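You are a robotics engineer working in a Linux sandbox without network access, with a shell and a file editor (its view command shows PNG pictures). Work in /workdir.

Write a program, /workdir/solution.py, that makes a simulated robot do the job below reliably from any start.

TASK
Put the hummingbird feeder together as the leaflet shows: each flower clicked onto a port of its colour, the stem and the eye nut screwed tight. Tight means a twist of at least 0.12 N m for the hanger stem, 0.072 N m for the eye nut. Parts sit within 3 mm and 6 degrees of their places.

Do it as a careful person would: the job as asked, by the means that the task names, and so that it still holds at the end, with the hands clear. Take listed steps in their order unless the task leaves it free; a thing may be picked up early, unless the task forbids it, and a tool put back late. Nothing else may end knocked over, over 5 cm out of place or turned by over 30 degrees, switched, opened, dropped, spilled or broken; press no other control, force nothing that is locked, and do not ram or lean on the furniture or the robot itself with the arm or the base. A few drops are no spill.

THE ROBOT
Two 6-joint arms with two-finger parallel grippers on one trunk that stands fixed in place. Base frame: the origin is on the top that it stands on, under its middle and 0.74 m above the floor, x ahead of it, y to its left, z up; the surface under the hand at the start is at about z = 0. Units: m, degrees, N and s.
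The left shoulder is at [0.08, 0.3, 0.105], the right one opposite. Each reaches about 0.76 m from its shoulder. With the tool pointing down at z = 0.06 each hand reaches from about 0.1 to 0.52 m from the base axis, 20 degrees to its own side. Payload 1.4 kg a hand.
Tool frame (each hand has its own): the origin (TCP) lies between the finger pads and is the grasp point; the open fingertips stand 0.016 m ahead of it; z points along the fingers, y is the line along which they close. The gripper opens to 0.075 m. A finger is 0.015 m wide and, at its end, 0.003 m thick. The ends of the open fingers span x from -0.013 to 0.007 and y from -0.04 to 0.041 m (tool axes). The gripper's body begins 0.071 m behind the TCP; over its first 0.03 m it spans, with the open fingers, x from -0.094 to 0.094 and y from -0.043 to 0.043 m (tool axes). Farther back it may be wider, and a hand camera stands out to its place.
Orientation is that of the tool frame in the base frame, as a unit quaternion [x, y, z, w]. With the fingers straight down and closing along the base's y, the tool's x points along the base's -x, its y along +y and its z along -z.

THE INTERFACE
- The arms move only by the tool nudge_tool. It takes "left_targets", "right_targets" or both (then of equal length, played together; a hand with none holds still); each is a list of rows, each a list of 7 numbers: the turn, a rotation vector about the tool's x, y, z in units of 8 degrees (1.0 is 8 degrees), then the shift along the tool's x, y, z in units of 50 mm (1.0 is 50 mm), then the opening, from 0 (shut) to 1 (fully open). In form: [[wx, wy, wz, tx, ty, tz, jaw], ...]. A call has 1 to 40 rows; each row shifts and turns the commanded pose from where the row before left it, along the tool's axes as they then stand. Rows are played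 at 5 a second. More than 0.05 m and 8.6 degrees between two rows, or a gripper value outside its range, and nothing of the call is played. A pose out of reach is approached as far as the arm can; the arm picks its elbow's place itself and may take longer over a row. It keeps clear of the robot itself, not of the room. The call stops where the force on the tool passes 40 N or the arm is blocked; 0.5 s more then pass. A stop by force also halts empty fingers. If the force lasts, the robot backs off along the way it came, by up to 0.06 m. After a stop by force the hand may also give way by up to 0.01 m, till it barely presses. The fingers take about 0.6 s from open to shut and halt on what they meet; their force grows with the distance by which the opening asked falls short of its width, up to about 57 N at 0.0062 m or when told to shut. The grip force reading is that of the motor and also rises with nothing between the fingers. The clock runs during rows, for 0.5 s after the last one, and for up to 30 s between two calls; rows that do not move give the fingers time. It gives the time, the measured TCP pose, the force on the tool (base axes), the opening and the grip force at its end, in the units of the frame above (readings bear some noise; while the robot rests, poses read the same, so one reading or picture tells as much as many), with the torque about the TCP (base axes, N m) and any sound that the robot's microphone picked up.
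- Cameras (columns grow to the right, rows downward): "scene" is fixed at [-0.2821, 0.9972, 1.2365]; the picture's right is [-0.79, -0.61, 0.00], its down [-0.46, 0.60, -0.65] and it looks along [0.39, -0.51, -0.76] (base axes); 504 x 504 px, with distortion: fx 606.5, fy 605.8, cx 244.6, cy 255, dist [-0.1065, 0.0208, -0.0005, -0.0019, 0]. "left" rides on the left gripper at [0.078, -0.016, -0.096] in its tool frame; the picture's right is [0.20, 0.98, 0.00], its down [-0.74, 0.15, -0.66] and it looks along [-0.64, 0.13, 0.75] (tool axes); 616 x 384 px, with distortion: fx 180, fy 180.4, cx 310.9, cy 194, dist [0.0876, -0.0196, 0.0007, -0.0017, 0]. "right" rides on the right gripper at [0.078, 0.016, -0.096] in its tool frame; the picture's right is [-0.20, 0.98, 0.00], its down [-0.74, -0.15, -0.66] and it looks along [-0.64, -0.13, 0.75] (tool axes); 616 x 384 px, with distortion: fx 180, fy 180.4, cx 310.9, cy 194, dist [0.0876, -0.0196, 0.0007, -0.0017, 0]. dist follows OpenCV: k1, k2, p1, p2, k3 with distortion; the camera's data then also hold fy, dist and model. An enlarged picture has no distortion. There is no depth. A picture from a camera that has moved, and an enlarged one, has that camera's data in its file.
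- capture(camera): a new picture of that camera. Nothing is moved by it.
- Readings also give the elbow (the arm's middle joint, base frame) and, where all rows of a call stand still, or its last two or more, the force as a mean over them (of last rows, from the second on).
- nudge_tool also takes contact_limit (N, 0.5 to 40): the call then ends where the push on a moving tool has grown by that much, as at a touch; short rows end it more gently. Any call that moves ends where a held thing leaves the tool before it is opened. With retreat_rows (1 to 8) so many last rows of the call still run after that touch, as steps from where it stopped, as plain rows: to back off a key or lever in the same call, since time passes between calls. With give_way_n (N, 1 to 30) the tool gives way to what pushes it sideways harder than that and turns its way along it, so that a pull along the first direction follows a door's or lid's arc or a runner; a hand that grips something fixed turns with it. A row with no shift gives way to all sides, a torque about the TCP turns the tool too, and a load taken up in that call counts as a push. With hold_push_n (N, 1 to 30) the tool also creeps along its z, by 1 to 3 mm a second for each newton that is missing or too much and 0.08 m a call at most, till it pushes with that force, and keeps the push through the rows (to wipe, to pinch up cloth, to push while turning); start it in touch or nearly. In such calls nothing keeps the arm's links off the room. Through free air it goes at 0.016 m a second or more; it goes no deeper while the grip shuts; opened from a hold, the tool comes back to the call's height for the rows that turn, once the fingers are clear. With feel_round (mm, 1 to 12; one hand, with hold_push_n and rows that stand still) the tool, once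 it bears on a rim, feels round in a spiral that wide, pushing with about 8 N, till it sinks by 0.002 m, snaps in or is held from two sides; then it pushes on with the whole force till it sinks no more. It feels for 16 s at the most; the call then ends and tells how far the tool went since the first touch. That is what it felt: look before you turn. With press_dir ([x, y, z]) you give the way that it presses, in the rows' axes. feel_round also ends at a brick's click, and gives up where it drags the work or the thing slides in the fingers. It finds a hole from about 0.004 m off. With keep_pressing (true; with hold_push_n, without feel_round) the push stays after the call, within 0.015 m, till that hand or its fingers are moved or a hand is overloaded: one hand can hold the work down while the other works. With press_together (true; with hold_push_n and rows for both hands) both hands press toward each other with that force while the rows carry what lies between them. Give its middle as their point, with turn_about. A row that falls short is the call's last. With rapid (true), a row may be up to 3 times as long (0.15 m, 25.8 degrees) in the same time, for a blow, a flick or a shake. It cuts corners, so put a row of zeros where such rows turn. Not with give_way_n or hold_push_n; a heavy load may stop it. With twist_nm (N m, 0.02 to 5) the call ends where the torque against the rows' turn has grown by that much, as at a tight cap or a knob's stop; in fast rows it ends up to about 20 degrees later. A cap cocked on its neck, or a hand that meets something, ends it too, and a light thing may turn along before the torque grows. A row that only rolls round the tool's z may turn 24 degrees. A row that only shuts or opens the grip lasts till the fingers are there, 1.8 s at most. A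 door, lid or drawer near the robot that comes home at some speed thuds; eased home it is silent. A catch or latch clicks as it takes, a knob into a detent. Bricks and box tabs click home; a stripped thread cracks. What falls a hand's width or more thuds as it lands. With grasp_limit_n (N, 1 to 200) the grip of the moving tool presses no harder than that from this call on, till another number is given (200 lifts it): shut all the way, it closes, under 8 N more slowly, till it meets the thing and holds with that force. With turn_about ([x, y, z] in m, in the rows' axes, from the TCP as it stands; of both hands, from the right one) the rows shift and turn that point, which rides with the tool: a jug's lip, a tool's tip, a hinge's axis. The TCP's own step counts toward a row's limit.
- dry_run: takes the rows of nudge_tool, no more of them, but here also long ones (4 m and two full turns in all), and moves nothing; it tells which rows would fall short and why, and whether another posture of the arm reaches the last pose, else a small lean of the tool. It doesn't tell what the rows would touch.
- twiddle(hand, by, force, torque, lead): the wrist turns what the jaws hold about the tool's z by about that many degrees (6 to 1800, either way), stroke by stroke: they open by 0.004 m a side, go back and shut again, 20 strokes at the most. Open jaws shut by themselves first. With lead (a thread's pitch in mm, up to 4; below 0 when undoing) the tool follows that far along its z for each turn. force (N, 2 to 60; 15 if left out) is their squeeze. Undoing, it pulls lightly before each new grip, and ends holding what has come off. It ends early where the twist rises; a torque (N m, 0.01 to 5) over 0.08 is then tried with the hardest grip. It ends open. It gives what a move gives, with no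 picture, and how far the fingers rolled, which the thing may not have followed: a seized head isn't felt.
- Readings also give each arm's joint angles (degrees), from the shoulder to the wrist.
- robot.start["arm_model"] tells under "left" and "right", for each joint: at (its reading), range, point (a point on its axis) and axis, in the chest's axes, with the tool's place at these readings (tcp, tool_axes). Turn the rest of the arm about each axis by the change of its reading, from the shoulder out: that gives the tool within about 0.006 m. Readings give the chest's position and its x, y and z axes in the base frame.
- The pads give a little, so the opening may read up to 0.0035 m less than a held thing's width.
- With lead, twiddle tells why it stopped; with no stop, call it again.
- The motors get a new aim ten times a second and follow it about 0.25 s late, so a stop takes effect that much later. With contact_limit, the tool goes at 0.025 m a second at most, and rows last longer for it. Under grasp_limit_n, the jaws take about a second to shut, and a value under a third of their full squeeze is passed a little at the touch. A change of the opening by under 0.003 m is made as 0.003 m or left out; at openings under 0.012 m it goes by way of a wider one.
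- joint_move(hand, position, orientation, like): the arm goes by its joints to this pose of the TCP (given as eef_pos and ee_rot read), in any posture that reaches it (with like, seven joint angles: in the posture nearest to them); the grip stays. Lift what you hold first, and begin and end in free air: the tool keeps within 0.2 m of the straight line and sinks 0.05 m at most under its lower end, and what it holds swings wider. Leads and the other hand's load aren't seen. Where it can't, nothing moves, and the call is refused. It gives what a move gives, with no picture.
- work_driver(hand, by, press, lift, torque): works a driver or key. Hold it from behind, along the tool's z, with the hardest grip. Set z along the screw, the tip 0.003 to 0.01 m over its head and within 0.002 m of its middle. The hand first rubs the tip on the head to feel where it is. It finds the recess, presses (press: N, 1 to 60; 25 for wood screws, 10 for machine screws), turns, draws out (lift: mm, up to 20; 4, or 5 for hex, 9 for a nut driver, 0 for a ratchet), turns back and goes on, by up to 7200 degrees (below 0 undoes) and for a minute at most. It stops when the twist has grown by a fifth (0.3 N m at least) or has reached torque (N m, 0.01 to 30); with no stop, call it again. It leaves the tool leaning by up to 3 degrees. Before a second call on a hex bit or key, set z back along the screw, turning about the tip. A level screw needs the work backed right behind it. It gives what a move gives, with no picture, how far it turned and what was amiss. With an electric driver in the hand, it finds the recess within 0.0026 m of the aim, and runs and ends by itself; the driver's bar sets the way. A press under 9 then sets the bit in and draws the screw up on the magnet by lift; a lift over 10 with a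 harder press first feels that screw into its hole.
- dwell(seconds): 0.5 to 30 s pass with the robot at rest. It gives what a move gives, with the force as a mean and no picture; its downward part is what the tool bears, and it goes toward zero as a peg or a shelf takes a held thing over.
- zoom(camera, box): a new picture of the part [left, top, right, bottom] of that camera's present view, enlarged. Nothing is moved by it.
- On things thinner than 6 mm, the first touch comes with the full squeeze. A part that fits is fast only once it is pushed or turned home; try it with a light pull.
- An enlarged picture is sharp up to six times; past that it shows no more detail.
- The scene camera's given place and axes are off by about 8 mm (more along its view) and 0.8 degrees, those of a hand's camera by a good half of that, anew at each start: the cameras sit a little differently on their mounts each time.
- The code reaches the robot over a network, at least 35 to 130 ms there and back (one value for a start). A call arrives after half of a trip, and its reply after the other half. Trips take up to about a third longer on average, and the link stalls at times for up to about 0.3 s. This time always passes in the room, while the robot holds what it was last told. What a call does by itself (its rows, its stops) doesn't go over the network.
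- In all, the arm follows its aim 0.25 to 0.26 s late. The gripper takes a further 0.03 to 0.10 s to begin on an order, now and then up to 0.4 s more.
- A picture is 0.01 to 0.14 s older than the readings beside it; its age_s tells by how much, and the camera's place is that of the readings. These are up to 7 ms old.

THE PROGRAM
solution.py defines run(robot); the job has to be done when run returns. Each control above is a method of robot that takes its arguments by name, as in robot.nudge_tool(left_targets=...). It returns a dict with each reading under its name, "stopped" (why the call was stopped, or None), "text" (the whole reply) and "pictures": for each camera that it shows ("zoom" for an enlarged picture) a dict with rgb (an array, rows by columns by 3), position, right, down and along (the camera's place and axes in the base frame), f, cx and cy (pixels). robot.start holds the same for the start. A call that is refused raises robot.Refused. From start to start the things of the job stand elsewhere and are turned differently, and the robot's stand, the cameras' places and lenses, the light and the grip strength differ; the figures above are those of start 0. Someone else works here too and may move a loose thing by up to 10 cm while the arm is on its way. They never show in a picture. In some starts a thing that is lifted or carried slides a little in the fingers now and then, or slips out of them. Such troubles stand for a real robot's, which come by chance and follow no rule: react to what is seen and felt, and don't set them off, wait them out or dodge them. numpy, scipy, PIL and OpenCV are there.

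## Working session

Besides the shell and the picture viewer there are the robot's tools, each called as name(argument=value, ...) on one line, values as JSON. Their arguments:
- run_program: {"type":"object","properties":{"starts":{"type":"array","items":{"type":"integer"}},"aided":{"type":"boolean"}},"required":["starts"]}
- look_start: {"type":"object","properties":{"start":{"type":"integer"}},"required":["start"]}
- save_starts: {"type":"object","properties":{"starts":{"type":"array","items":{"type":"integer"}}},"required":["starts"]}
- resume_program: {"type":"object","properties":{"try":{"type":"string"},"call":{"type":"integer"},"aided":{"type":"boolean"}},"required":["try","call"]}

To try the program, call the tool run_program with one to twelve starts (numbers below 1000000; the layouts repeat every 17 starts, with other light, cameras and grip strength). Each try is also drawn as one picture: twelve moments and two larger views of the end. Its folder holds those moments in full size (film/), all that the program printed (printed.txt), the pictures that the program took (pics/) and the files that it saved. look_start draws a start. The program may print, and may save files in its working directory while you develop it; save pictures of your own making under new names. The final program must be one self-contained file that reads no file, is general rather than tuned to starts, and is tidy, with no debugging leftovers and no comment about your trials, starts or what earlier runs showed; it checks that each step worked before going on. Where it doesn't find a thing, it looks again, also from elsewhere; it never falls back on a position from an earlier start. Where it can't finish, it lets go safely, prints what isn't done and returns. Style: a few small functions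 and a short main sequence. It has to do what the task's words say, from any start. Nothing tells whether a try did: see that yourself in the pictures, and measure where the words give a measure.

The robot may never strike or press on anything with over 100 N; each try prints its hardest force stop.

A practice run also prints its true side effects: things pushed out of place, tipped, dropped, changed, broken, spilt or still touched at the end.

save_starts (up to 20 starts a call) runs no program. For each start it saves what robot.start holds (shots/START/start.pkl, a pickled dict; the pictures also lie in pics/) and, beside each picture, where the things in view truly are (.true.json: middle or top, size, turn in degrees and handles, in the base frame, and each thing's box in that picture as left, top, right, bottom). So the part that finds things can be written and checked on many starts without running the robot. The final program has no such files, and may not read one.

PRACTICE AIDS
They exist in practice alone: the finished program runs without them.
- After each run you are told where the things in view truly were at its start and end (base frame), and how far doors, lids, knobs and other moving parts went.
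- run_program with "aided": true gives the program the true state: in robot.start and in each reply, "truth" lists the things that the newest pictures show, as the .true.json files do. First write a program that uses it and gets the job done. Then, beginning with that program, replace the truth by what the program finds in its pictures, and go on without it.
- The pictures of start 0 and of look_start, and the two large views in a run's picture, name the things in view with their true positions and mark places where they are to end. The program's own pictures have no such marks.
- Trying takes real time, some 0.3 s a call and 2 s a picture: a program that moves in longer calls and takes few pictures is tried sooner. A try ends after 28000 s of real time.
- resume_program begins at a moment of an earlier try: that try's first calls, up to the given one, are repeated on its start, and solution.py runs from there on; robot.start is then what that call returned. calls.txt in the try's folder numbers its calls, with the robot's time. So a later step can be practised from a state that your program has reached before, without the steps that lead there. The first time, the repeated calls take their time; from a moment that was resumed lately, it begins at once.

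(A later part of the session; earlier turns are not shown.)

```bash
cd /workdir/dev; cat p6_pick.py
```

```text
# ------------------------------------------------------------------- picking


class Hold(NamedTuple):
    width: float  # mm between the fingers
    floor: float  # mm: height of the fingers' ends in the part's frame
    reach: float  # mm along the fingers, from the TCP, at which they pinch
    force: float = 200
    slack: float = 4.5  # mm by which the opening may read less


class Goal(NamedTuple):
    poses: list  # where a part may be set down
    rise: float = 0.03  # m of free way over them
    lean: float = 44  # degrees by which the tool may lean there


HOLDS = {"perch ring": Hold(6, 0, 13), "cover": Hold(26, 9, 9), "basin": Hold(6, 68, 8), "yellow flower": Hold(26.5, 2, 12),
         "white flower": Hold(26.5, 2, 12), "sealing ring": Hold(24, 1, 13, 20), "hanger stem": Hold(22, 61, 8),
         "rain guard": Hold(24, 19.5, 12), "ant moat": Hold(56, 10, 8, 25), "eye nut": Hold(26, 1.5, 12),
         "lying nut": Hold(41, 4, 8, slack=19), "tipped nut": Hold(41, 4, 8, slack=19)}
FINGER_ENDS = np.array([[7, 0, 15], [-4, 0, 15], [-12, 0, 3]]) * MM
GAP = 0.014  # by which the open fingers clear a part


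def pinch(hold, yaw, lean, at=(0, 0)):
    """The tool's pose in a part's frame for a hold on the vertical through at."""
    R = tool_axes(yaw, lean)
    tip = R @ [0.001, 0, hold.reach * MM]
    return pose([at[0] - tip[0], at[1] - tip[1], hold.floor * MM - (FINGER_ENDS @ R[2]).min()], R)


def grasps(kind):
    """The ways to take a part."""
    if kind is RING:
        spots = [(a + side, rot(2, a * DEG)[:2, 0] * 0.101) for a in np.add.outer(np.arange(0, 360, 60), (20, 40)).ravel() for side in (90, -90)]
    elif kind in LYING_NUTS:
        spots = [(0, (-0.007, 0)), (180, (-0.007, 0)), (90, (0.0065, 0)), (-90, (0.0065, 0))]
    else:
        spots = [(a, (0, 0)) for a in (range(18, 360, 36) if kind.period == 72 else range(0, 360, 20))]
    return [pinch(HOLDS[kind.name], yaw * DEG, lean * DEG, at) for yaw, at in spots for lean in range(-32, 41, 8)]


def opening_for(kind):
    return min(HOLDS[kind.name].width * MM + GAP, FULL_OPENING)


def turned(T, step=20):
    return [T @ pose(R=rot(2, a * DEG)) for a in range(0, 360, step)]


def best_end(scene, arm, part, grip, goal):
    """Cost and pose of the place at which the arm best sets down a part that it holds."""
    tools = np.array(goal.poses) @ inv(grip)
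    costs = [awkwardness(scene, arm, T, opening_for(part.kind), goal.rise, ignore=[part, scene.feeder])
             if slant(-T[:3, 2]) < goal.lean * DEG else np.inf for T in tools]
    return min(costs), goal.poses[np.argmin(costs)]


def plans(scene, part, T, goal):
    """Cost, arm and grasp of the ways that suit both a part lying at T and its goal, the best first."""
    options = list(itertools.product(scene.arms, grasps(part.kind)))
    queue = sorted((awkwardness(scene, arm, T @ grasp, opening_for(part.kind), ignore=[part]) + 3 * scene.setbacks * scene.random.random(), k, False)
                   for k, (arm, grasp) in enumerate(options))
    while queue and queue[0][0] < np.inf:
        cost, k, whole = heapq.heappop(queue)
        arm, grasp = options[k]
        if whole:
            yield cost, arm, grasp
        else:
            heapq.heappush(queue, (cost + best_end(scene, arm, part, inv(grasp), goal)[0], k, True))


def upright(T):
    return pose(T[:3, 3], rot(2, heading(T[:, 0])))


def nearest_turn(T, reference):
    """T turned about its z to where it is turned least from the reference."""
    return T @ pose(R=rot(2, heading((inv(T) @ reference)[:, 0])))


def look_at(arm, part, doubt=0.008, picture=None):
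    """Correct a part's pose from a close picture, in great doubt also its turn; False if it is not there."""
    picture = picture or arm.photo(part.corners(), doubt)
    guess, spread = upright(part.pose), (doubt, doubt, doubt / 3, 0.01, 0.01, 0.3)
    if doubt > 0.005:
        guess[2, 3] = np.clip(guess[2, 3], -0.003, 0.003)
    fits = [(*fit(picture, part.kind.shape, guess, spread, doubt), part.kind)]
    if doubt > 0.005 and part.kind.period:
        fits += [(*match(picture, kind, guess, spread, doubt), kind) for kind in (NUTS if part.kind in NUTS else [part.kind])]
    T, _, score, kind = max(fits, key=lambda entry: entry[2])
    if kind in FLOWERS:
        T, _, score = centre_on_dot(picture, upright(T), doubt)
    if score > 0.45:
        part.kind, part.pose = kind, T if kind.period else nearest_turn(T, guess)
    return score > 0.45


def make_sure_of(arm, part, doubt=0.008, picture=None):
    name = part.kind.name
    part.lost = not look_at(arm, part, doubt, picture)
    if part.lost or part.kind.name != name:
        raise Failed("the %s is not as it was left" % name)


def felt(kind):
    """Whether a part is so small that its height is felt rather than seen."""
    return 0 < HOLDS[kind.name].floor < 3


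def look_at_held(arm, picture=None, lifted_yet=True):
    """Correct the pose of the held part in the tool's frame, and hide it in the picture; gives the score of the fit.
    Where a small part shows nearer or farther after it was lifted, it has slid up or down in the fingers."""
    part = arm.held
    part.pose = before = arm.tool() @ arm.grip
    picture = picture or arm.photo(part.corners(), 0.005)
    spread = (0.003, 0.003, 0.0001, 0.003, 0.003, 0.1) if felt(part.kind) else (0.003, 0.003, 0.002, 0.03, 0.03, 0.1)
    if part.kind in FLOWERS:
        T, _, score = centre_on_dot(picture, before, 0.005)
    else:
        near, far = (fit(picture, part.kind.shape, before, spread, doubt) for doubt in (0.002, 0.005))
        T, _, score = far if far[2] > near[2] + 0.1 else near
    if felt(part.kind) and lifted_yet:
        sight = T[:3, 3] + UP * 0.009 - picture.camera[:3, 3]
        T[:3, 3] += sight * np.dot((before - T)[:2, 3], sight[:2]) / np.dot(sight[:2], sight[:2])
    if score > 0.45:
        part.pose, arm.grip = T, inv(arm.tool()) @ T
    picture.hide(pieces_of(part.kind.shape), part.pose)
    return score


def miss(arm, T):
    """By how much the fingertips lie off their place for the tool pose T."""
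    return apply(arm.tool(), FINGERTIPS.mean(0)) - apply(T, FINGERTIPS.mean(0))


def settle(arm, T, tolerance=0.0012, tries=3):
    for _ in range(tries):
        slide(arm, T)
        if np.linalg.norm(miss(arm, T)) < tolerance:
            break


def touch_table(arm, part, grasp):
    """Feel with the open fingers how high the table lies, and move the part along the line of sight to that height."""
    sight = part.place - arm.camera()[:3, 3]
    for depth in (0.008, 0.013, 0.018):
        if slide(arm, lifted(part.pose @ grasp, -depth), 0.15, touching=True)[arm.hand + "_contact_force"][2] > 4.5:
            break
    height = apply(arm.tool(), FINGER_ENDS)[:, 2].min()
    if height > 0.01:
        give_up(arm, part, "is in the way of the fingers")
    part.pose[:3, 3] += sight / sight[2] * (height - part.place[2])


def give_up(arm, part, trouble):
    let_go(arm, opening_for(part.kind), 0.04)
    raise Failed("the %s %s" % (part.kind.name, trouble))


def choose_grasp(scene, part, goal):
    """The best arm and grasp for which the robot allows the way to the part, with some play at its end."""
    play_at_end = np.r_[np.eye(6)[:3], -np.eye(6)[:3]] * max(0.3, 1.2 - 0.3 * scene.setbacks) * DEG
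    for _, arm, grasp in itertools.islice(plans(scene, part, part.pose, goal), 40):
        park(scene, scene.other(arm))
        arm.opening = FULL_OPENING
        above, near, there = (arm.joints(lifted(part.pose @ grasp, height)) for height in (0.04, 0.016, -0.004))
        for route in itertools.islice(routes(scene, arm, above, 0.025), 0, 12, 6):
            if joint_margin(there) > -2 and arm.may_go(sketch(arm, route), [near, *there + play_at_end], opening_for(part.kind)):
                return arm, grasp, route
    return None


def reach_for(scene, part, goal):
    """Bring the open fingers just over a part; gives the arm and the grasp, or None if none suits the goal."""
    planned, choice = part.pose, choose_grasp(scene, part, goal)
    if not choice:
        return None
    arm, grasp, route = choice
    sweep({arm: route})
    if abs(arm.q - route[-1]).max() > 5 * DEG:
        raise Failed("the %s arm is held up" % arm.hand)
    make_sure_of(arm, part)
    if slant(part.pose[:3, 0], planned[:3, 0]) > 20 * DEG:
        return reach_for(scene, part, goal)
    arm.opening = opening_for(part.kind)
    settle(arm, lifted(upright(part.pose) @ grasp, 0.016), 0.003, 2)
    make_sure_of(arm, part, 0.004)
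    part.pose = upright(part.pose)
    if apart(miss(arm, part.pose @ grasp), (0, 0)) > 0.003:
        slide(arm, lifted(part.pose @ grasp, 0.016))
    return arm, grasp


def pick(scene, part, goal):
    """Take a part so that it can be set down at its goal; gives the arm that holds it, or None if there is no such way."""
    hold, choice = HOLDS[part.kind.name], reach_for(scene, part, goal)
    if not choice:
        return None
    arm, grasp = choice
    if felt(part.kind):
        touch_table(arm, part, grasp)
    settle(arm, part.pose @ grasp)
    set_jaws(arm, 0, grasp_limit_n=hold.force)
    if not -hold.slack < arm.width / MM - hold.width < 3:
        give_up(arm, part, "was not caught")
    arm.held, arm.grip, arm.held_width, part.source = part, inv(arm.tool()) @ part.pose, arm.width, part.pose
    if felt(part.kind):
        look_at_held(arm, lifted_yet=False)
    slide(arm, lifted(arm.tool(), 0.01 if part is scene.feeder else 0.03))
    if part is not scene.feeder:
        look_at_held(arm)
    return arm


def let_go(arm, opening, rise):
    arm.held = None
    set_jaws(arm, opening)
    slide(arm, lifted(arm.tool(), rise))


def free_spot(scene, part, near):
    """A pose on the table, as near to a place as leaves room round the part."""
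    spots = near[:2] + np.mgrid[-0.2:0.2:0.01, -0.2:0.2:0.01].reshape(2, -1).T
    spots = np.insert(spots, 2, 0, axis=1)
    room = scene.room(spots, [other for other in scene.parts if other is not part]) - part.radius
    return pose(spots[np.argmin(np.linalg.norm(spots[:, :2] - near[:2], axis=1) + np.interp(room, (-0.1, 0.005, 0.01, 0.04), (9, 1, 0.1, 0)))])


def handy_spots(scene, part):
    """A free spot in front of each arm."""
    return [free_spot(scene, part, arm_base(hand) + (0.28, 0, 0)) for hand in SIDE]


def put_down(scene, arm, goal):
    """Set the held part on the table; a nut that is set down steeply rights itself."""
    part = arm.held
    cost, spot = best_end(scene, arm, part, arm.grip, goal)
    if cost == np.inf:
        raise Failed("no place for the " + part.kind.name)
    travel(scene, arm, arm.reach(lifted(spot, 0.01 if part is scene.feeder else 0.03) @ inv(arm.grip)), 0.6)
    slide(arm, lifted(spot, -0.004) @ inv(arm.grip), 0.15, touching=True)
    part.pose = arm.tool() @ arm.grip
    if part.kind in LYING_NUTS and slant(spot[:3, 2]) > 45 * DEG:
        part.kind, part.pose = NUT, part.pose @ LYING_NUTS[part.kind]
    part.pose = upright(lifted(part.pose, -part.place[2]))
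    let_go(arm, opening_for(part.kind), 0.04)
    make_sure_of(arm, part)


def relay(scene, part, goal):
    """Lay a part down where it can well be picked for its goal."""
    spots = [T for spot in handy_spots(scene, part) for T in turned(spot, 30 if part.kind in LYING_NUTS else 360)]
    costs = [next(map(first, plans(scene, part, T, goal)), 99) for T in spots]
    stop = Goal([U for T, cost in zip(spots, costs) if cost < min(costs) + 3 for U in turned(T, part.kind.period or 20)])
    arm = pick(scene, part, stop)
    if not arm:
        raise Failed("no way to take the " + part.kind.name)
    put_down(scene, arm, stop)


def fetch(scene, part, goal):
    """Pick a part for its goal; where it lies badly for that, first lay it down better."""
    for _ in range(3):
        arm = pick(scene, part, goal)
        if arm:
            return arm
        relay(scene, part, goal)
    raise Failed("no way to bring the " + part.kind.name)


def stand_up(scene, nut):
    height, angle = {"lying nut": (11, 56), "tipped nut": (16, 74)}[nut.kind.name]
    goal = Goal([T @ pose(UP * height * MM, rot(1, -angle * DEG)) for spot in handy_spots(scene, nut) for T in turned(spot)])
    put_down(scene, fetch(scene, nut, goal), goal)
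```

```bash
cd /workdir/dev; cat p7_mount.py p8_main.py
```

```text
# ------------------------------------------------------------------ mounting


class Mount(NamedTuple):
    seat: float  # mm: the height in the feeder's frame at which the mouth of the part's hole ends up
    pin: float  # mm: the top of what the part goes over
    lean: float = 20  # degrees by which the tool may lean; beyond that the camera judges a small part's place badly
    thread: float = 0  # mm of the way that are screwed
    mouth: float = 0  # mm: the height of the mouth in the part's frame

    @property
    def entry(self):
        return (self.pin - self.seat) * MM

    @property
    def hover(self):
        """The height over the seat at which the part passes over the pin."""
        return self.entry + (self.mouth + 13) * MM


MOUNTS = {"perch ring": Mount(30.3, 42.5, 44), "cover": Mount(42, 84, 44), "yellow flower": Mount(48, 56), "white flower": Mount(48, 56),
          "sealing ring": Mount(64, 84), "hanger stem": Mount(71.5, 84, 44, thread=4.4), "rain guard": Mount(141.5, 192.5, 44, mouth=14),
          "ant moat": Mount(155.5, 192.5, 44), "eye nut": Mount(181.5, 192.5, 44, thread=4.4)}
SCREW_HOLDS = {"hanger stem": Hold(22, 63, 8), "eye nut": Hold(26, 5, 12)}
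TAPS = np.array([(0, 0, 0), (1.4, 0, 0), (-1.4, 0, 0), (0, 1.3, 0), (0, -1.3, 0), (2.8, 0, 0), (-2.8, 0, 0)]) * MM
TIGHT = 0.25  # N m as read, of which less than 0.1 is the wrist's friction


def mount_of(arm):
    return MOUNTS[arm.held.kind.name]


def mouth(arm):
    """The pose of the mouth of the held part's hole in the tool's frame, with its x the way that the camera looks."""
    return nearest_turn(arm.grip @ pose(UP * mount_of(arm).mouth * MM), pose(R=TOOL_DOWN))


def offset(scene, arm, seat):
    """Where the held part's mouth is, seen from a seat."""
    return (inv(scene.feeder.pose @ seat) @ arm.tool() @ mouth(arm))[:3, 3]


def over(scene, arm, seat, height):
    """The tool pose that holds the part over a seat."""
    return scene.feeder.pose @ seat @ pose(UP * height) @ inv(mouth(arm))


def photo_of_both(scene, arm, doubt):
    arm.held.pose = arm.tool() @ arm.grip
    picture = arm.photo(np.vstack([arm.held.corners(), scene.feeder.corners()]), doubt)
    look_at_held(arm, picture)
    return picture


def goal_on_feeder(scene, kind):
    way = MOUNTS[kind.name]
    places = [PORTS[k][1] for k in scene.free_ports if PORTS[k][0] + " flower" == kind.name] or [(0, 0)]
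    poses = [T for at in places for T in turned(scene.feeder.pose @ pose(np.r_[at, way.seat - way.mouth] * MM))]
    return Goal(poses, way.hover, way.lean)


def bring(scene, arm):
    """Carry the held part to where the camera sees both it and the feeder; gives its seat in the feeder's frame."""
    part, way = arm.held, mount_of(arm)
    cost, T = best_end(scene, arm, part, arm.grip, goal_on_feeder(scene, part.kind))
    if cost == np.inf:
        raise Failed("the %s does not reach the feeder" % part.kind.name)
    seat = inv(scene.feeder.pose) @ T @ inv(arm.grip) @ mouth(arm)
    above = over(scene, arm, seat, way.hover)
    aside = 1.4 * part.radius * (part.kind in (COVER, GUARD, MOAT))
    views = [pose(side * share * aside * unit(above[:3, 1] * (1, 1, 0))) @ above for share in (1, 0.5, 0) for side in (1, -1)]
    costs = [awkwardness(scene, arm, T, arm.width, 0, part_spheres(part.kind, arm.grip)) + k // 2 * 10 for k, T in enumerate(views)]
    travel(scene, arm, arm.reach(views[np.argmin(costs)] if min(costs) < np.inf else above), 0.7)
    picture = photo_of_both(scene, arm, 0.01)
    make_sure_of(arm, scene.feeder, 0.01, picture)
    if part.kind is COVER:
        centre_on_pin(scene.feeder, picture)
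    if aside:
        slide(arm, over(scene, arm, seat, way.hover - 0.003))
    return seat


def centre_on_pin(feeder, picture):
    """The perch ring has play on the basin, and is all that shows under the cover: note how it lies from the pin."""
    (colour, ring), *basin = feeder.kind.shape
    T = fit(picture, basin, feeder.pose, IN_PLANE, 0.003)[0]
    feeder.kind, feeder.pose = replace(feeder.kind, shape=[(colour, moved(inv(T) @ feeder.pose, ring)), *basin]), T


def align(scene, arm, seat):
    """Come to just over the pin, every joint turning one way only."""
    def short_of_it(share):
        return arm.reach(over(scene, arm, seat, mount_of(arm).entry + 0.002)) - share * RUN_UP

    for tolerance in (0.0008, 0.001, 0.0013, 0.0016):
        sweep({arm: [short_of_it(1)]}, 0.3)
        sweep({arm: [arm.q + ONWARD * np.maximum(ONWARD * (short_of_it(0.6) - arm.q), 0.25 * DEG)]}, 0.2)
        for share, doubt in ((0.3, 0.004), (0.1, 0.002), (0, None)):
            if doubt:
                make_sure_of(arm, scene.feeder, doubt, photo_of_both(scene, arm, 0.004))
            creep(arm, arm.tool(short_of_it(share)), mouth(arm)[:3, 3])
        if apart(offset(scene, arm, seat), (0, 0)) < tolerance:
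            break


def click(scene, arm, seat):
    """Push a flower harder and harder until its snap is heard; False if it stays on top of the port."""
    height = offset(scene, arm, seat)[2]
    for push in (9, 16, 23, 29):
        heard = "snap" in press(arm, push)["text"]
        if heard or height - offset(scene, arm, seat)[2] < 0.0002 * push:
            break
    press(arm, 0)
    if push > 16 and not heard:
        slide(arm, lifted(arm.tool(), 0.02))
        raise Failed("the flower does not click on")
    return heard


def sink(scene, arm, seat):
    """Lower a part that has found its pin; False if it stays on top of the pin or sticks on the way."""
    way = mount_of(arm)
    if offset(scene, arm, seat)[2] < way.entry - 0.0035:
        slide(arm, over(scene, arm, seat @ pose(offset(scene, arm, seat) * (1, 1, 0)), way.thread * MM - 0.005), 0.15, touching=True)
    return offset(scene, arm, seat)[2] < way.thread * MM + 0.003


def tap(scene, arm, seat):
    """Try to bring the held part down the pin; gives None, or else how far over the pin's top it came to rest."""
    way, bring_down = mount_of(arm), click if arm.held.kind in FLOWERS else sink
    align(scene, arm, seat)
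    creep(arm, over(scene, arm, seat, way.entry - 0.007), mouth(arm)[:3, 3], touching=True)
    height = offset(scene, arm, seat)[2] - way.entry
    if bring_down(scene, arm, seat):
        return None
    slide(arm, lifted(arm.tool(), way.entry + 0.008 - offset(scene, arm, seat)[2]))
    return height


def set_on(scene, arm, seat):
    """Find the pin by light taps round the place where it is seen. The first tells how far along the line of sight it lies."""
    height = tap(scene, arm, seat)
    if height is None:
        return
    sight = apply(scene.feeder.pose @ seat, UP * mount_of(arm).entry) - arm.camera()[:3, 3]
    shift = (scene.feeder.pose @ seat)[:3, :3].T @ sight / sight[2] * np.clip(height, -0.003, 0.003)
    for aside in TAPS[int(apart(shift, (0, 0)) < 0.0007):]:
        if tap(scene, arm, seat @ pose(shift + aside)) is None:
            return
    slide(arm, over(scene, arm, seat, mount_of(arm).hover))
    raise Failed("the %s does not go on" % arm.held.kind.name)


def grown(feeder, kind, T):
    """What the feeder looks like with a part of a kind at T. It may turn along with the screws, so from then on only round things count."""
    way, shape = MOUNTS[kind.name], [(colour, moved(T, pieces)) for colour, pieces in kind.shape]
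    body = feeder.body + [(radius + apart(T[:3, 3], (0, 0)) / MM, bottom + T[2, 3] / MM, top + T[2, 3] / MM) for radius, bottom, top in kind.body]
    if kind in (COVER, SEAL, GUARD, MOAT):
        shape.append(("yellow", [lathe((2.8, np.vstack(pieces_of(shape))[:, 2].max() / MM), (2.8, way.pin))]))
    if kind is RING:
        return replace(feeder, shape=[*shape, ("white", [lathe((74.4, 41.1), (74.4, 42.5), n=96)]), feeder.shape[1]], body=body)
    if kind is COVER:
        return Kind(feeder.name, [shape[0], ("", feeder.shape[0][1]), *shape[1:]], body, ("red", 45, 0, 77, 50), 120)
    if kind is STEM:
        feeder = replace(feeder, shape=[entry for entry in feeder.shape if apart(entry[1][0].mean(0), (0, 0)) < 0.01], period=0)
    if kind is NUT:
        shape = [("", [lathe((13, way.seat), (13, way.seat + 45))])]
    return replace(feeder, shape=feeder.shape + shape, body=body)


def add_to_feeder(scene, part, T):
    feeder = scene.feeder
    if part.kind is COVER:
        feeder.pose, T = feeder.pose @ pose(R=T[:3, :3]), pose(T[:3, 3])
    feeder.kind = grown(feeder.kind, part.kind, T)
    scene.free_ports = [k for k in scene.free_ports if apart(PORTS[k][1] * MM, T[:3, 3]) > 0.01]
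    scene.parts.remove(part)


def mount(scene, kind):
    """Put a part of a kind onto the feeder, and see that it stays there."""
    feeder, way = scene.feeder, MOUNTS[kind.name]
    for part in scene.parts:
        if kind is NUT and part.kind in LYING_NUTS:
            stand_up(scene, part)
    part = min(scene.of(kind), key=lambda part: apart(part.place, feeder.place))
    arm = fetch(scene, part, goal_on_feeder(scene, kind))
    seat = bring(scene, arm)
    set_on(scene, arm, seat)
    T = nearest_turn(lifted(seat, -way.mouth * MM), inv(feeder.pose) @ arm.tool() @ arm.grip)
    let_go(arm, opening_for(kind), min(way.hover, 0.04))
    part.pose = feeder.pose @ lifted(T, way.thread * MM)
    picture = arm.photo(np.vstack([part.corners(), feeder.corners()]), 0.005)
    make_sure_of(arm, part, 0.005, picture)
    add_to_feeder(scene, part, T)
    look_at(arm, feeder, 0.005, picture)


def centre_feeder(scene):
    """Move the feeder to where both hands reach all of it."""
    spot = free_spot(scene, scene.feeder, np.array([0.24, 0.02]))
    if apart(scene.feeder.place, spot[:3, 3]) > 0.04:
        goal = Goal(turned(spot))
        put_down(scene, fetch(scene, scene.feeder, goal), goal)


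def widest_stroke(scene, axis, hold):
    """The arm and its grips on the axis, from first to last, that turn a screw farthest at a time."""
    options = []
    for arm, lean in itertools.product(scene.arms, (8, 16, 24, 32)):
        grips = [pinch(hold, bearing(arm.hand, axis[:3, 3]) + a * DEG, lean * DEG) for a in range(85, -86, -10)]
        grips = [grip for grip in grips if awkwardness(scene, arm, axis @ grip, 0.04, 0.008, ignore=[scene.feeder]) < np.inf]
        options.append((lean / 6 - len(grips), arm, grips))
    return min(options, key=first)[1:]


def twist(arm, postures, push):
    """Turn through the postures under a push that keeps the feeder from turning along; True once the screw is tight."""
    for chunk in np.array_split(postures, 3):
        torque = play({arm: [*chunk, chunk[-1]]}, True, push, rapid=True)[arm.hand + "_torque"][2]
        if torque > TIGHT:
            break
    press(arm, 0)
    return torque > TIGHT


def screw(scene, kind):
    """Screw a part that sits on its thread tight, stroke by stroke."""
    feeder, hold, seat = scene.feeder, SCREW_HOLDS[kind.name], UP * MOUNTS[kind.name].seat * MM
    arm, grips = widest_stroke(scene, pose(apply(feeder.pose, seat)), hold)
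    if len(grips) < 5:
        raise Failed("the %s is out of reach" % kind.name)
    park(scene, scene.other(arm))
    arm.opening = FULL_OPENING
    travel(scene, arm, arm.joints(pose(apply(feeder.pose, seat)) @ grips[0]), 0.7)
    make_sure_of(arm, feeder, 0.01)
    tight = False
    for turns in np.arange(0, 7, (len(grips) - 1) / 36):
        postures = [arm.reach(pose(apply(feeder.pose, seat)) @ grip) for grip in grips]
        sweep({arm: postures[:1]}, 0.3)
        set_jaws(arm, 0, grasp_limit_n=200)
        if not -hold.slack < arm.width / MM - hold.width < 3:
            break
        expected, tight = tight or turns > 3, twist(arm, postures, 5 if turns < 5 else 8)
        if tight and expected:
            return set_jaws(arm, FULL_OPENING)
        set_jaws(arm, hold.width * MM + GAP)
        sweep({arm: postures[::-1]})
        look_at(arm, feeder, 0.006)
    set_jaws(arm, FULL_OPENING)
    raise Failed("the %s does not come tight" % kind.name)


# ---------------------------------------------------------------------- main


def free_hands(scene):
    """Lay down whatever is held, near the arm's middle or where it came from."""
    for arm in scene.arms:
        if arm.held:
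            spots = [free_spot(scene, arm.held, arm.held.source[:3, 3])] + handy_spots(scene, arm.held)
            put_down(scene, arm, Goal([T for spot in spots[:1 if arm.held is scene.feeder else 3] for T in turned(spot)]))


def persist(scene, step, *details):
    """Do a step; after a failure, free the hands, find what went astray and try again."""
    for setbacks in range(7):
        scene.setbacks = setbacks
        try:
            free_hands(scene)
            for part in scene.parts:
                if part.lost:
                    search(scene, part)
            return step(scene, *details)
        except Failed as failure:
            trouble = failure
    raise trouble


def withdraw(scene):
    for arm in scene.arms:
        park(scene, arm)


STEPS = [(mount, RING), (mount, COVER), (centre_feeder,), *[(mount, YELLOW)] * 3, *[(mount, WHITE)] * 3, (mount, SEAL),
         (mount, STEM), (screw, STEM), (mount, GUARD), (mount, MOAT), (mount, NUT), (screw, NUT), (withdraw,)]


def run(robot):
    scene, steps = Scene(robot), list(STEPS)
    try:
        survey(scene)
        while steps:
            persist(scene, *steps[0])
            steps.pop(0)
        print("The feeder is put together.")
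    except (Failed, robot.Refused) as failure:
        print("Stopped: %s. Not done: %s." % (failure, ", ".join(step.__name__ + " " + kind[0].name for step, *kind in steps if kind)))
        with contextlib.suppress(Failed, robot.Refused):
            free_hands(scene)
            withdraw(scene)
```

```bash
cd /workdir/dev; cat p1_kin.py p5_scene.py; cat xt.py xall.py h_dev.py build.py
```

```text
import contextlib
import copy
import heapq
import itertools
from dataclasses import dataclass, replace
from typing import NamedTuple

import cv2
import numpy as np
from scipy.linalg import block_diag
from scipy.ndimage import gaussian_filter1d, map_coordinates
from scipy.optimize import least_squares, nnls
from scipy.spatial.transform import Rotation

# ------------------------------------------------------------------ geometry

MM = 1e-3
DEG = np.pi / 180
UP = np.array([0.0, 0.0, 1.0])


def rot(axis, angle):
    """Rotation about axis 0, 1 or 2 (x, y, z); a stack of them for an array of angles."""
    c, s = np.cos(angle), np.sin(angle)
    i, j = (axis + 1) % 3, (axis + 2) % 3
    R = np.zeros(np.shape(angle) + (3, 3))
    R[..., axis, axis] = 1
    R[..., i, i], R[..., i, j], R[..., j, i], R[..., j, j] = c, -s, s, c
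    return R


def turn(vector):
    return Rotation.from_rotvec(vector).as_matrix()


def turn_vector(R):
    return Rotation.from_matrix(R).as_rotvec()


def unit(v):
    return np.asarray(v, float) / np.linalg.norm(v, axis=-1, keepdims=True)


def pose(p=(0, 0, 0), R=np.eye(3)):
    T = np.zeros(np.shape(R)[:-2] + (4, 4))
    T[..., :3, :3], T[..., :3, 3], T[..., 3, 3] = R, p, 1
    return T


inv = np.linalg.inv


def apply(T, points):
    return np.asarray(points) @ np.swapaxes(T[..., :3, :3], -1, -2) + (T[:3, 3] if T.ndim == 2 else T[:, None, :3, 3])


def nudged(T, x):
    """T shifted by x[:3] and turned about its own origin by x[3:], both in the outer frame."""
    return pose(T[:3, 3] + x[:3], turn(x[3:]) @ T[:3, :3])


def pose_error(T, reference):
    """The shift and turn that nudge the reference to T."""
    return np.concatenate([T[..., :3, 3] - reference[..., :3, 3],
                           turn_vector(T[..., :3, :3] @ np.swapaxes(reference[..., :3, :3], -1, -2))], -1)


def lifted(T, height):
    return pose(UP * height) @ T


def swung(T, centre, angle, axis=UP):
    """T turned about the line through centre."""
    return pose(centre, turn(axis * angle)) @ pose(-np.asarray(centre)) @ T


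def heading(v):
    return np.arctan2(v[1], v[0])


def wrapped(angle, period=2 * np.pi):
    return (angle + period / 2) % period - period / 2


def first(entry):
    return entry[0]


def slant(a, b=UP):
    return np.arccos(np.clip(np.dot(a, b), -1, 1))


# ---------------------------------------------------------------- kinematics
# Joints are in radians from the posture with the upper arm upright and the tool pointing down.

SIDE = {"left": 1.0, "right": -1.0}
TOOL_DOWN = np.diag([-1.0, 1.0, -1.0])
WRIST_TO_TCP = np.array([0.044, 0.0, 0.1663])
JOINT_LOW = np.array([-140, -84, -85, -175, -84, -114]) * DEG
JOINT_HIGH = np.array([140, 114, 82, -3.5, 84, 114]) * DEG


def arm_base(hand):
    return np.array([0.06, 0.3 * SIDE[hand], 0.0])


def skeleton(hand, q):
    """Shoulder, elbow, forearm end and wrist centre, and the tool pose, for one posture or a stack."""
    q = np.asarray(q).T
    swing = rot(2, q[0])
    hand_axes = swing @ rot(1, q[1] + q[2] + q[3])
    shoulder = arm_base(hand) + swing @ [0.02, 0, 0.105]
    elbow = shoulder + swing @ rot(1, q[1]) @ [0, 0, 0.264]
    knuckle = elbow + swing @ rot(1, q[1] + q[2]) @ [0.245, 0, 0.06]
    wrist = knuckle + hand_axes @ [0, 0, -0.074]
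    R = hand_axes @ rot(0, q[4]) @ rot(2, q[5]) @ TOOL_DOWN
    return shoulder, elbow, knuckle, wrist, pose(wrist + R @ WRIST_TO_TCP, R)


def forward(hand, q):
    return skeleton(hand, q)[-1]


def inverse(hand, T, stretch=0.97):
    """Joints for a tool pose; NaN where it lies beyond the arm's length."""
    wrist = T[:3, 3] - T[:3, :3] @ WRIST_TO_TCP - arm_base(hand)
    swing = heading(wrist)
    M = rot(2, -swing) @ T[:3, :3] @ TOOL_DOWN
    pitch, side, roll = np.arctan2(M[0, 2], M[2, 2]), -np.arcsin(np.clip(M[1, 2], -1, 1)), np.arctan2(M[1, 0], M[1, 1])
    x = np.hypot(wrist[0], wrist[1]) - 0.02 + 0.074 * np.sin(pitch)
    z = wrist[2] - 0.105 + 0.074 * np.cos(pitch)
    upper, fore = 0.264, np.hypot(0.245, 0.06)
    c = (x * x + z * z - upper ** 2 - fore ** 2) / (2 * upper * fore)
    if abs(c) > stretch:
        return np.full(6, np.nan)
    bend = np.arccos(c)
    shoulder = np.arctan2(x, z) - np.arctan2(fore * np.sin(bend), upper + fore * c)
    elbow = bend - np.arctan2(0.245, 0.06)
    return np.array([swing, shoulder, elbow, pitch - shoulder - elbow, side, roll])


def joint_margin(q):
    """Degrees left to the nearest joint limit over all postures q; negative when out of reach."""
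    q = np.asarray(q)
    return -90.0 if np.isnan(q).any() else min((q - JOINT_LOW).min(), (JOINT_HIGH - q).min()) / DEG


def tool_axes(yaw, lean):
    """Tool that points down and, by lean, toward the heading yaw; the camera is then behind and below."""
    return rot(2, yaw) @ rot(1, -lean) @ TOOL_DOWN


def bearing(hand, point):
    return heading(np.asarray(point)[:2] - arm_base(hand)[:2])


# --------------------------------------------------------------------- scene


class Part:
    def __init__(self, kind, T, lost=False):
        self.kind, self.pose, self.lost = kind, T, lost
        self.source = T  # where it was last picked up

    @property
    def place(self):
        return self.pose[:3, 3]

    @property
    def radius(self):
        return max(self.kind.body)[0] * MM

    def corners(self):
        return apply(self.pose, np.vstack(pieces_of(self.kind.shape)))


def apart(a, b):
    return np.linalg.norm(np.asarray(a)[:2] - np.asarray(b)[:2])


def look_out(azimuth, roll=0):
    """A posture high over the table with the tool pointing down."""
    return np.array([azimuth, 0, 0, -6, 0, roll]) * DEG


class Scene:
    """The two arms and what they have seen."""

    def __init__(self, robot):
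        self.parts, self.leaflet, self.feeder = [], None, None
        self.free_ports = list(range(len(PORTS)))
        self.random, self.setbacks = np.random.default_rng(0), 0  # plans vary more with each failure of a step
        self.left, self.right = self.arms = Arm(robot, "left"), Arm(robot, "right")

    def other(self, arm):
        return self.right if arm is self.left else self.left

    def of(self, kind):
        return [part for part in self.parts if part.kind.name == kind.name]

    def calibrate(self, groups, tips, pictures):
        errors, places = calibrate(groups, tips)
        for arm in self.arms:
            arm.errors = errors[arm.hand]
            for picture in pictures:
                if picture.hand == arm.hand:
                    picture.camera = arm.camera(picture.q)
        return places

    def room(self, places, among):
        """How far places on the table lie from the robot's feet, the leaflet and the given parts."""
        x, y, _ = np.transpose(apply(inv(self.leaflet), places))
        places = np.asarray(places)[..., :2]
        gaps = [np.maximum(-0.005 - x, abs(y) - 0.215), np.linalg.norm(places, axis=-1) - 0.06,
                (abs(abs(places) - (0.06, 0.3)) - (0.04, 0.105)).max(-1)]
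        return np.min(gaps + [np.linalg.norm(places - part.place[:2], axis=-1) - part.radius for part in among], axis=0)

    def has_room_for(self, kind, place, among):
        """Whether a part could lie there."""
        return self.room(place, []) > 0 and all(apart(place, part.place) > 0.85 * (part.radius + max(kind.body)[0] * MM) for part in among)


def gather(scene, pictures, kinds, known=(), spread=ON_TABLE):
    """The parts of the given kinds that the pictures show best, each with its sightings."""
    found = {}
    for kind, wanted in itertools.groupby(kinds):
        count, candidates = len(list(wanted)), []
        places = [place for place in patches(pictures, kind, (0.3, 0), (0.45, 0.88), 30) if scene.has_room_for(kind, place, [*known, *found])]
        for place in places[:count + 3]:
            views = sorted((p for p in pictures if p.inside(p.pixels(place))), key=lambda p: apart(p.camera[:3, 3], place))
            seen = [(score, T, sighting(picture, T, covariance)) for picture in views[:9]
                    for T, covariance, score in detect(picture, kind, place, 4 * spread[2], 1, spread)]
            if sum(entry[0] - 0.6 for entry in seen) > 0.25:
                candidates.append(sorted(seen, key=lambda entry: -entry[0]))
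        for seen in sorted(candidates, key=lambda seen: -sum(entry[0] - 0.6 for entry in seen))[:count]:
            T = seen[0][1]
            found[Part(kind, pose(T[:3, 3] * (1, 1, 0), rot(2, heading(T[:, 0]))))] = [entry[2] for entry in seen]
    return found


def look_round(scene, azimuths, pictures, tips):
    rolls = [-90, 0, 90]
    for pair in azimuths:
        for roll in rolls:
            sweep({arm: [look_out(azimuth, roll)] for arm, azimuth in zip(scene.arms, pair)}, 1.2)
            for arm in scene.arms:
                pictures.append(arm.photo())
                if roll == 0:
                    tips[arm.hand].append(arm.photo(apply(arm.tool(), FINGERTIPS), 0.018))
        rolls.reverse()


def survey(scene):
    """Look over the table with both hands, calibrate the arms on what they see, and note where everything lies."""
    sweep({arm: [arm.q + np.array([0, -9, -3, 2, 0, 0]) * DEG, look_out(arm.q[0] / DEG), look_out(0)] for arm in scene.arms})
    pictures, tips = [], {"left": [], "right": []}
    for azimuths in ([(-55, -55), (0, 0), (55, 55)], [(100, 28), (28, -28), (-28, -100)]):
        look_round(scene, azimuths, pictures, tips)
        rays = {hand: fingertip_rays(tips[hand][-3:]) for hand in tips}
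        scene.leaflet = find_leaflet(pictures)
        scene.calibrate(gather(scene, pictures, LARGE, spread=ROUGHLY).values(), rays, pictures)
        scene.leaflet = find_leaflet(pictures)
        found = gather(scene, pictures, KIT)
        for part, place in zip(found, scene.calibrate(found.values(), rays, pictures)):
            part.pose[:2, 3] = place
        scene.parts = list(found)
        if len(found) == len(KIT):
            break
    for kind in KIT:
        if len(scene.of(kind)) < KIT.count(kind):
            scene.parts.append(Part(kind, pose(), lost=True))
    scene.feeder = scene.of(BASIN)[0]


def search(scene, part):
    """Find a part again by looking down from one side after another, first round where it was."""
    others = [other for other in scene.parts if other is not part and not other.lost]
    kinds = [NUT, *NUTS[1::2]] if part.kind in NUTS else [part.kind]
    views = [(arm, look_out(azimuth, roll)) for arm in scene.arms for azimuth in range(-100, 101, 25) for roll in (-90, 0, 90)]
    views = [(arm, q) for arm, q in views if clearance(scene, arm, q, FULL_OPENING, other_posture=parked(scene.other(arm))) > 0.015]
    views.sort(key=lambda view: apart(apply(view[0].tool(view[1]), (0.02, 0, 0.2)), part.place))
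    pictures = []
    for arm, q in views[:6] + views[6::3]:
        park(scene, scene.other(arm))
        arm.opening = FULL_OPENING
        travel(scene, arm, q)
        pictures.append(arm.photo())
        for found in (found for kind in kinds for found in gather(scene, pictures, [kind], others)):
            if len(pictures) > 4 or apart(found.place, part.place) < 0.2:
                part.kind, part.pose, part.lost = found.kind, found.pose, False
                return
    raise Failed("the %s cannot be found" % part.kind.name)
def tipx(arm, T): return show(pose_error(arm.tool(), T))
V=1
traced('slide',lambda r,arm,T,*a,**k: (V>2 and say('slide',mm(miss(arm,T)),'F',arm.reply[arm.hand+'_contact_force']), k.get('touching') and rep('slid',arm)))
traced('travel',lambda r,scene,arm,goal,*a,**k: V>1 and say('travel',arm.hand,np.round(goal/DEG),'lean %.0f'%(slant(-arm.tool()[:3,2])/DEG)))
traced('look_at',lambda r,arm,part,*a,**k: (V>1 or not r) and say('look',part.kind.name,r,mm(part.place),'tilt',mm(part.pose[:2,2])*.0573))
traced('look_at_held',lambda r,arm,*a,**k: (V>1 or r<.6) and say('held %.2f'%r,'width',mm(arm.width),mm(arm.grip[:3,3]),'tilt',mm((arm.tool()@arm.grip)[:2,2])*.0573))
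def rep(t,arm):
    if 'seat' not in DEV or not arm.held: return
    r=arm.reply; h=arm.hand; P=inv(DEV['scene'].feeder.pose@DEV['seat'])@arm.tool()@mouth(arm)
    say(t,mm(P[:3,3]),'tilt',mm(P[:2,2])*.0573,'F',r[h+'_contact_force'])
traced('bring',lambda r,scene,arm,*a: (DEV.update(seat=r), V>0 and say('bring',arm.hand,np.round(arm.q/DEG),'lean %.0f'%(slant(-arm.tool()[:3,2])/DEG),'w',mm(arm.width))))
traced('creep',lambda r,arm,T,p,touching=False: (V>1 or touching) and V>0 and rep('tap' if touching else 'creep',arm))
traced('align',lambda r,scene,arm,seat: V>0 and rep('aligned',arm))
traced('press',lambda r,arm,b: V>0 and b>0 and rep('press %d'%b,arm))
traced('click',lambda r,scene,arm,seat: V>0 and rep('click %s'%r,arm))
traced('twist',lambda r,arm,p,push: (V>1 or r) and say('twist',r,len(p),[l['r'][arm.hand+'_torque'][2] for l in DEV['log'][-4:-1]],arm.reply[arm.hand+'_torque'][2],mm(arm.tool()[2,3])))
traced('pick',lambda r,scene,part,*a: say('no direct pick') if r is None else say('picked',part.kind.name,r.hand,mm(part.source[:2,3]),'lean %.0f'%(slant(-r.tool()[:3,2])/DEG)))
traced('touch_table',lambda r,arm,part,g: say('felt',mm(part.place),arm.reply[arm.hand+'_contact_force'][2]))
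traced('put_down',lambda r,*a: say('put down'))
_mba=Arm.may_go
def _mb(s,P,*a):
    r=_mba(s,P,*a)
    if not r: say('GUARDED',s.hand,len(P),'pick' if a else 'route',np.round(P[-1]/DEG),DEV['dry'][:110])
    return r
Arm.may_go=_mb
traced('choose_grasp',lambda r,*a: r and say('grasp',r[0].hand,np.round(r[2][-1]/DEG)))
traced('tap',lambda r,*a: r is not None and say('rest %.1f'%(r*1e3)))
traced('search',lambda r,scene,part: say('FOUND',part.kind.name,mm(part.place)))
_Fi=Failed.__init__
def _fi(s,*a):
    _Fi(s,*a); say('FAILED:',*a); DEV['fails']=DEV.get('fails',0)+1
    if DEV['fails']>MAXFAIL: raise RuntimeError('too many failures')
MAXFAIL=4
Failed.__init__=_fi
def steps(scene,a=0,b=99):
    DEV['quiet']=False
    for k,st in enumerate(STEPS):
        if a<=k<b:
            persist(scene,*st); DEV.pop('seat',None); checkpoint(scene,str(k+1),st[0].__name__+' '+(st[1].name if st[1:] else ''))
def run(robot): dev_run(robot,body)
V=2; MAXFAIL=6
def body(scene):
    survey(scene); say('survey',[(p.kind.name[:6],*np.int32(p.place[:2]*1e3).tolist()) for p in scene.parts]); checkpoint(scene,'0')
    steps(scene)


# ===================================================================== dev hooks
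import pickle, base64, zlib, traceback, time as _time
np.set_printoptions(precision=1, suppress=True, linewidth=200)
DEV = dict(calls=0, shots=[], log=[], t=0, quiet=True, names={})
T0 = _time.time(); MAXT = 1500
def say(*a):
    with open('log.txt', 'a') as f: print('[%d %.0fs]' % (DEV['calls'], DEV['t']), *a, file=f)
def mm(v): return np.round(np.asarray(v) * 1e3, 1)
def show(e): return '%s %s' % (mm(e[:3]), np.round(e[3:] / DEG, 1))
def extra(r): return ' | '.join(l for l in r['text'].split('\n') if not l.startswith(('left_', 'right_', 'chest', 'head', 'time', 'left joints', 'right joints')) and 'stops so far' not in l)
class Proxy:
    def __init__(s, robot): s._r, s.start, s.Refused = robot, robot.start, robot.Refused
    def __getattr__(s, name):
        f = getattr(s._r, name)
        def call(**k):
            DEV['calls'] += 1; r = f(**k); DEV['t'] = r.get('time_s', DEV['t'])
            DEV['dry'] = r['text']
            if DEV['t'] > MAXT: raise RuntimeError('too long')
            if name not in ('zoom', 'dry_run'):
                DEV['log'].append(dict(n=DEV['calls'], name=name, args=k, r={a: b for a, b in r.items() if a not in ('pictures', 'text', 'truth')}, aims={a.hand: (a.aim, a.way) for a in DEV['scene'].arms}))
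                if extra(r) or r['stopped']: say('  ~', name, r['stopped'], extra(r)[:400])
            return r
        return call
_photo = Arm.photo
def photo(s, *a, **k):
    p = _photo(s, *a, **k); p.n = DEV['calls']; p.fits = []
    DEV['shots'].append(dict(n=p.n, f=p.f, cx=p.centre[0], cy=p.centre[1], camera=p.camera, hand=p.hand, q=p.q, fits=p.fits, width=s.width)); return p
Arm.photo = photo
_fit = fit
def fit(picture, shape, guess, spread, doubt=0.008):
    r = _fit(picture, shape, guess, spread, doubt)
    if not DEV['quiet'] and hasattr(picture, 'fits'):
        name = 'basin' if shape is DEV['scene'].feeder.kind.shape else next((k.name for k in list(globals().values())+NUTS if isinstance(k, Kind) and k.shape is shape), shape[0][0])
        if any(f[0] == name and f[3] > r[2] for f in picture.fits): return r
        picture.fits[:] = [f for f in picture.fits if f[0] != name] + [(name, shape, r[0], r[2], guess, spread, doubt, r[1], zlib.compress(np.packbits(picture.screen).tobytes()))]
    return r
def kinds(): return {k.name: k for k in list(globals().values()) if isinstance(k, Kind)}
def checkpoint(scene, tag, note=''):
    parts = scene.parts; K = kinds()
    ref = lambda p: None if p is None else parts.index(p)
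    st = dict(leaflet=scene.leaflet, parts=[{**vars(p), 'kind': p.kind.name if K.get(p.kind.name) is p.kind else next((i for i,k in enumerate(LYING_NUTS) if k is p.kind),tuple(vars(p.kind).values()))} for p in parts], calls=DEV['calls'], feeder=ref(scene.feeder),
              extra={k: v for k, v in vars(scene).items() if k not in ('robot', 'parts', 'leaflet', 'left', 'right', 'arms', 'feeder')},
              arms=[{**{k: v for k, v in vars(a).items() if k not in ('robot', 'reply')}, 'held': ref(a.held)} for a in scene.arms])
    pickle.dump(st, open('ck_%s.pkl' % tag, 'wb')); DEV['ck'] = tag; dump(); say('CK', tag, note, 'real %.0f cpu %.0f' % (_time.time() - T0, _time.process_time()))
def restore(scene):
    st = pickle.load(open('/workdir/dev/state.pkl', 'rb')) if STATE == 'file' else pickle.loads(zlib.decompress(base64.b64decode(STATE)))
    scene.leaflet = st['leaflet']; DEV['calls'] = st['calls']; vars(scene).update(st['extra'])
    for d in st['parts']:
        p = Part(None, None); vars(p).update(d); p.kind = kinds()[d['kind']] if isinstance(d['kind'], str) else NUTS[1+d['kind']] if isinstance(d['kind'], int) else Kind(*d['kind']); scene.parts.append(p)
    scene.feeder = scene.parts[st['feeder']] if 'feeder' in st else scene.of(BASIN)[0]
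    for a, d in zip(scene.arms, st['arms']):
        vars(a).update(d); a.held = None if d['held'] is None else scene.parts[d['held']]
def dump():
    pickle.dump(dict(shots=DEV['shots'], log=DEV['log'], errors={a.hand: a.errors for a in DEV['scene'].arms}), open('dev.pkl', 'wb'))
def dev_run(robot, body):
    scene = DEV['scene'] = Scene(Proxy(robot))
    try:
        if STATE: restore(scene)
        body(scene)
    except Exception:
        say(traceback.format_exc()[-1500:]); print(traceback.format_exc()[-200:])
    finally:
        import resource; print('last CK', DEV.get('ck'), 'fails', DEV.get('fails', 0), 'real %.0f cpu %.0f rss %d' % (_time.time() - T0, _time.process_time(), resource.getrusage(0).ru_maxrss / 1024))
        dump()
def traced(name, after=None):
    f = globals()[name]
    def g(*a, **k):
        r = f(*a, **k)
        if after: after(r, *a, **k)
        return r
    globals()[name] = g
def tipx(arm, T): return show(pose_error(arm.tool(), T))
import sys,glob,base64,zlib,pickle
# usage: build.py experiment.py [run start checkpoint]
src=''.join(open(f).read() for f in sorted(glob.glob('/workdir/dev/p[1-9]*.py')))
if len(sys.argv)>1:
    st=''
    if len(sys.argv)>2:
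        d=glob.glob(f'/workdir/runs/{int(sys.argv[2]):03d}_*start{sys.argv[3]}*')[0]; raw=open(f'{d}/ck_{sys.argv[4]}.pkl','rb').read()
        st=base64.b64encode(zlib.compress(raw)).decode(); print(d,'call',pickle.loads(raw)['calls'])
    src+=open('/workdir/dev/h_dev.py').read()+f'STATE={st!r}\n'+open('/workdir/dev/xt.py').read()+open(sys.argv[1]).read()
open('/workdir/solution.py','w').write(src); compile(src,'solution.py','exec')
```

```bash
cd /workdir/dev; cat t68.py; cat t69.py; cat sm.py; cat lg.sh; ls ../ ; ls ../tries 2>/dev/null | tail -5
```

```text
from dv import *
np.set_printoptions(precision=0,suppress=True,linewidth=220)
O=pickle.load(open('/workdir/runs/028_start82/dry.pkl','rb')); last=None
for at,h,gi,q,gap,n,res in O:
    k=len(res)-1; bad,text=res[-1]
    if not bad: ok='15'
    elif bad[0]<0: ok='route' if bad[0]<-2 else 'end'
    else: ok=str([[-1,0],[6,10]][k][bad[0]//12])+'(%s)'%'anb'[bad[0]%12//4]
    why='' if not bad else 'J' if 'joint' in text.split('(')[1][:30] else ''
    if (at,h)!=last: print('\n',at,h); last=(at,h)
    print('y%d l%d g%.0f:%s%s'%(gi//10,gi%10*8-32,gap*1e3,ok,why),end=' | ')
import glob,re,sys
num=lambda t:[float(v) for v in re.findall(r'-?\d+\.?\d*',t)]
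for d in sorted(glob.glob('/workdir/runs/%03d_start*'%int(sys.argv[1]))):
    s=d.split('start')[1]; cur=[]; head=''
    for l in open(d+'/log.txt'):
        x=l.split('] ',1)[-1]; n=l.split()[0][1:] if l.strip() else ''
        if x.startswith('picked'): kind=x.split()[1]+' '+x.split()[2]; cur=[]; G=[]
        if x.startswith('bring'): head='%s %s %s %s'%(s,n,kind,x.split()[1][0]+x.split('lean ')[1].split()[0])
        if x.startswith('aligned'): a=num(x)[:2]
        if x.startswith('tap'): v=num(x); cur.append('%.1f,%.1f>%.1f,%.1f z%.1f'%(*a,*v[:3]))
        if x.startswith('slid') and cur: v=num(x); cur[-1]+=' S%.1f,%.1f,%.1f'%tuple(v[:3])
        if (x.startswith('CK') or x.startswith('FAILED')) and cur:
            if re.search(sys.argv[2],kind) and len(cur)>=int(sys.argv[3]): print(head,' | '.join(cur),x[:2])
            cur=[]
import sys,glob,re
for d in sorted(glob.glob(f'/workdir/runs/{int(sys.argv[1]):03d}_start*')):
    s=d.split('start')[1]
    if sys.argv[2:] and s not in sys.argv[2:]: continue
    out=[]; taps=0; lean=''
    for l in open(d+'/log.txt'):
        m=re.match(r'\[(\d+) (\d+)s\] (.*)',l)
        if not m: continue
        n,t,x=m.groups()
        if x.startswith('tap'): taps+=1
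        if x.startswith('picked'): lean=re.search(r' (l|r)\w+ \[',x)[1]+x.split()[-1]
        if x.startswith('CK'): out.append(f"{x.split()[1]}({lean}{'t%d'%taps if taps>1 else ''})"); taps=0; lean=''
        if x.startswith('FAILED'): out.append(f"<{n} {lean} t{taps} {x[12:][:40]}>"); taps=0
        if x.startswith('FOUND'): out.append(f"[{n} F]")
        if '~' in x and 'snap' not in x: out.append(f"~{n}:"+re.sub(r'  ~ nudge_tool (None )?','',x)[:34])
    print(s,t+'s',' '.join(out),'\n')
#!/bin/bash
# lg.sh run start from to [filter]
awk -v a=$3 -v b=$4 '{n=substr($1,2)+0} n>=a && n<=b' /workdir/runs/$(printf %03d $1)_start$2/log.txt | grep -v -E "${5:-zzzz}" | sed 's/  */ /g; s/\[ /[/g; s/\. /.0 /g; s/\.\]/.0]/g' | cut -c1-${W:-130}
dev
pics
runs
shots
solution.py
start0
```

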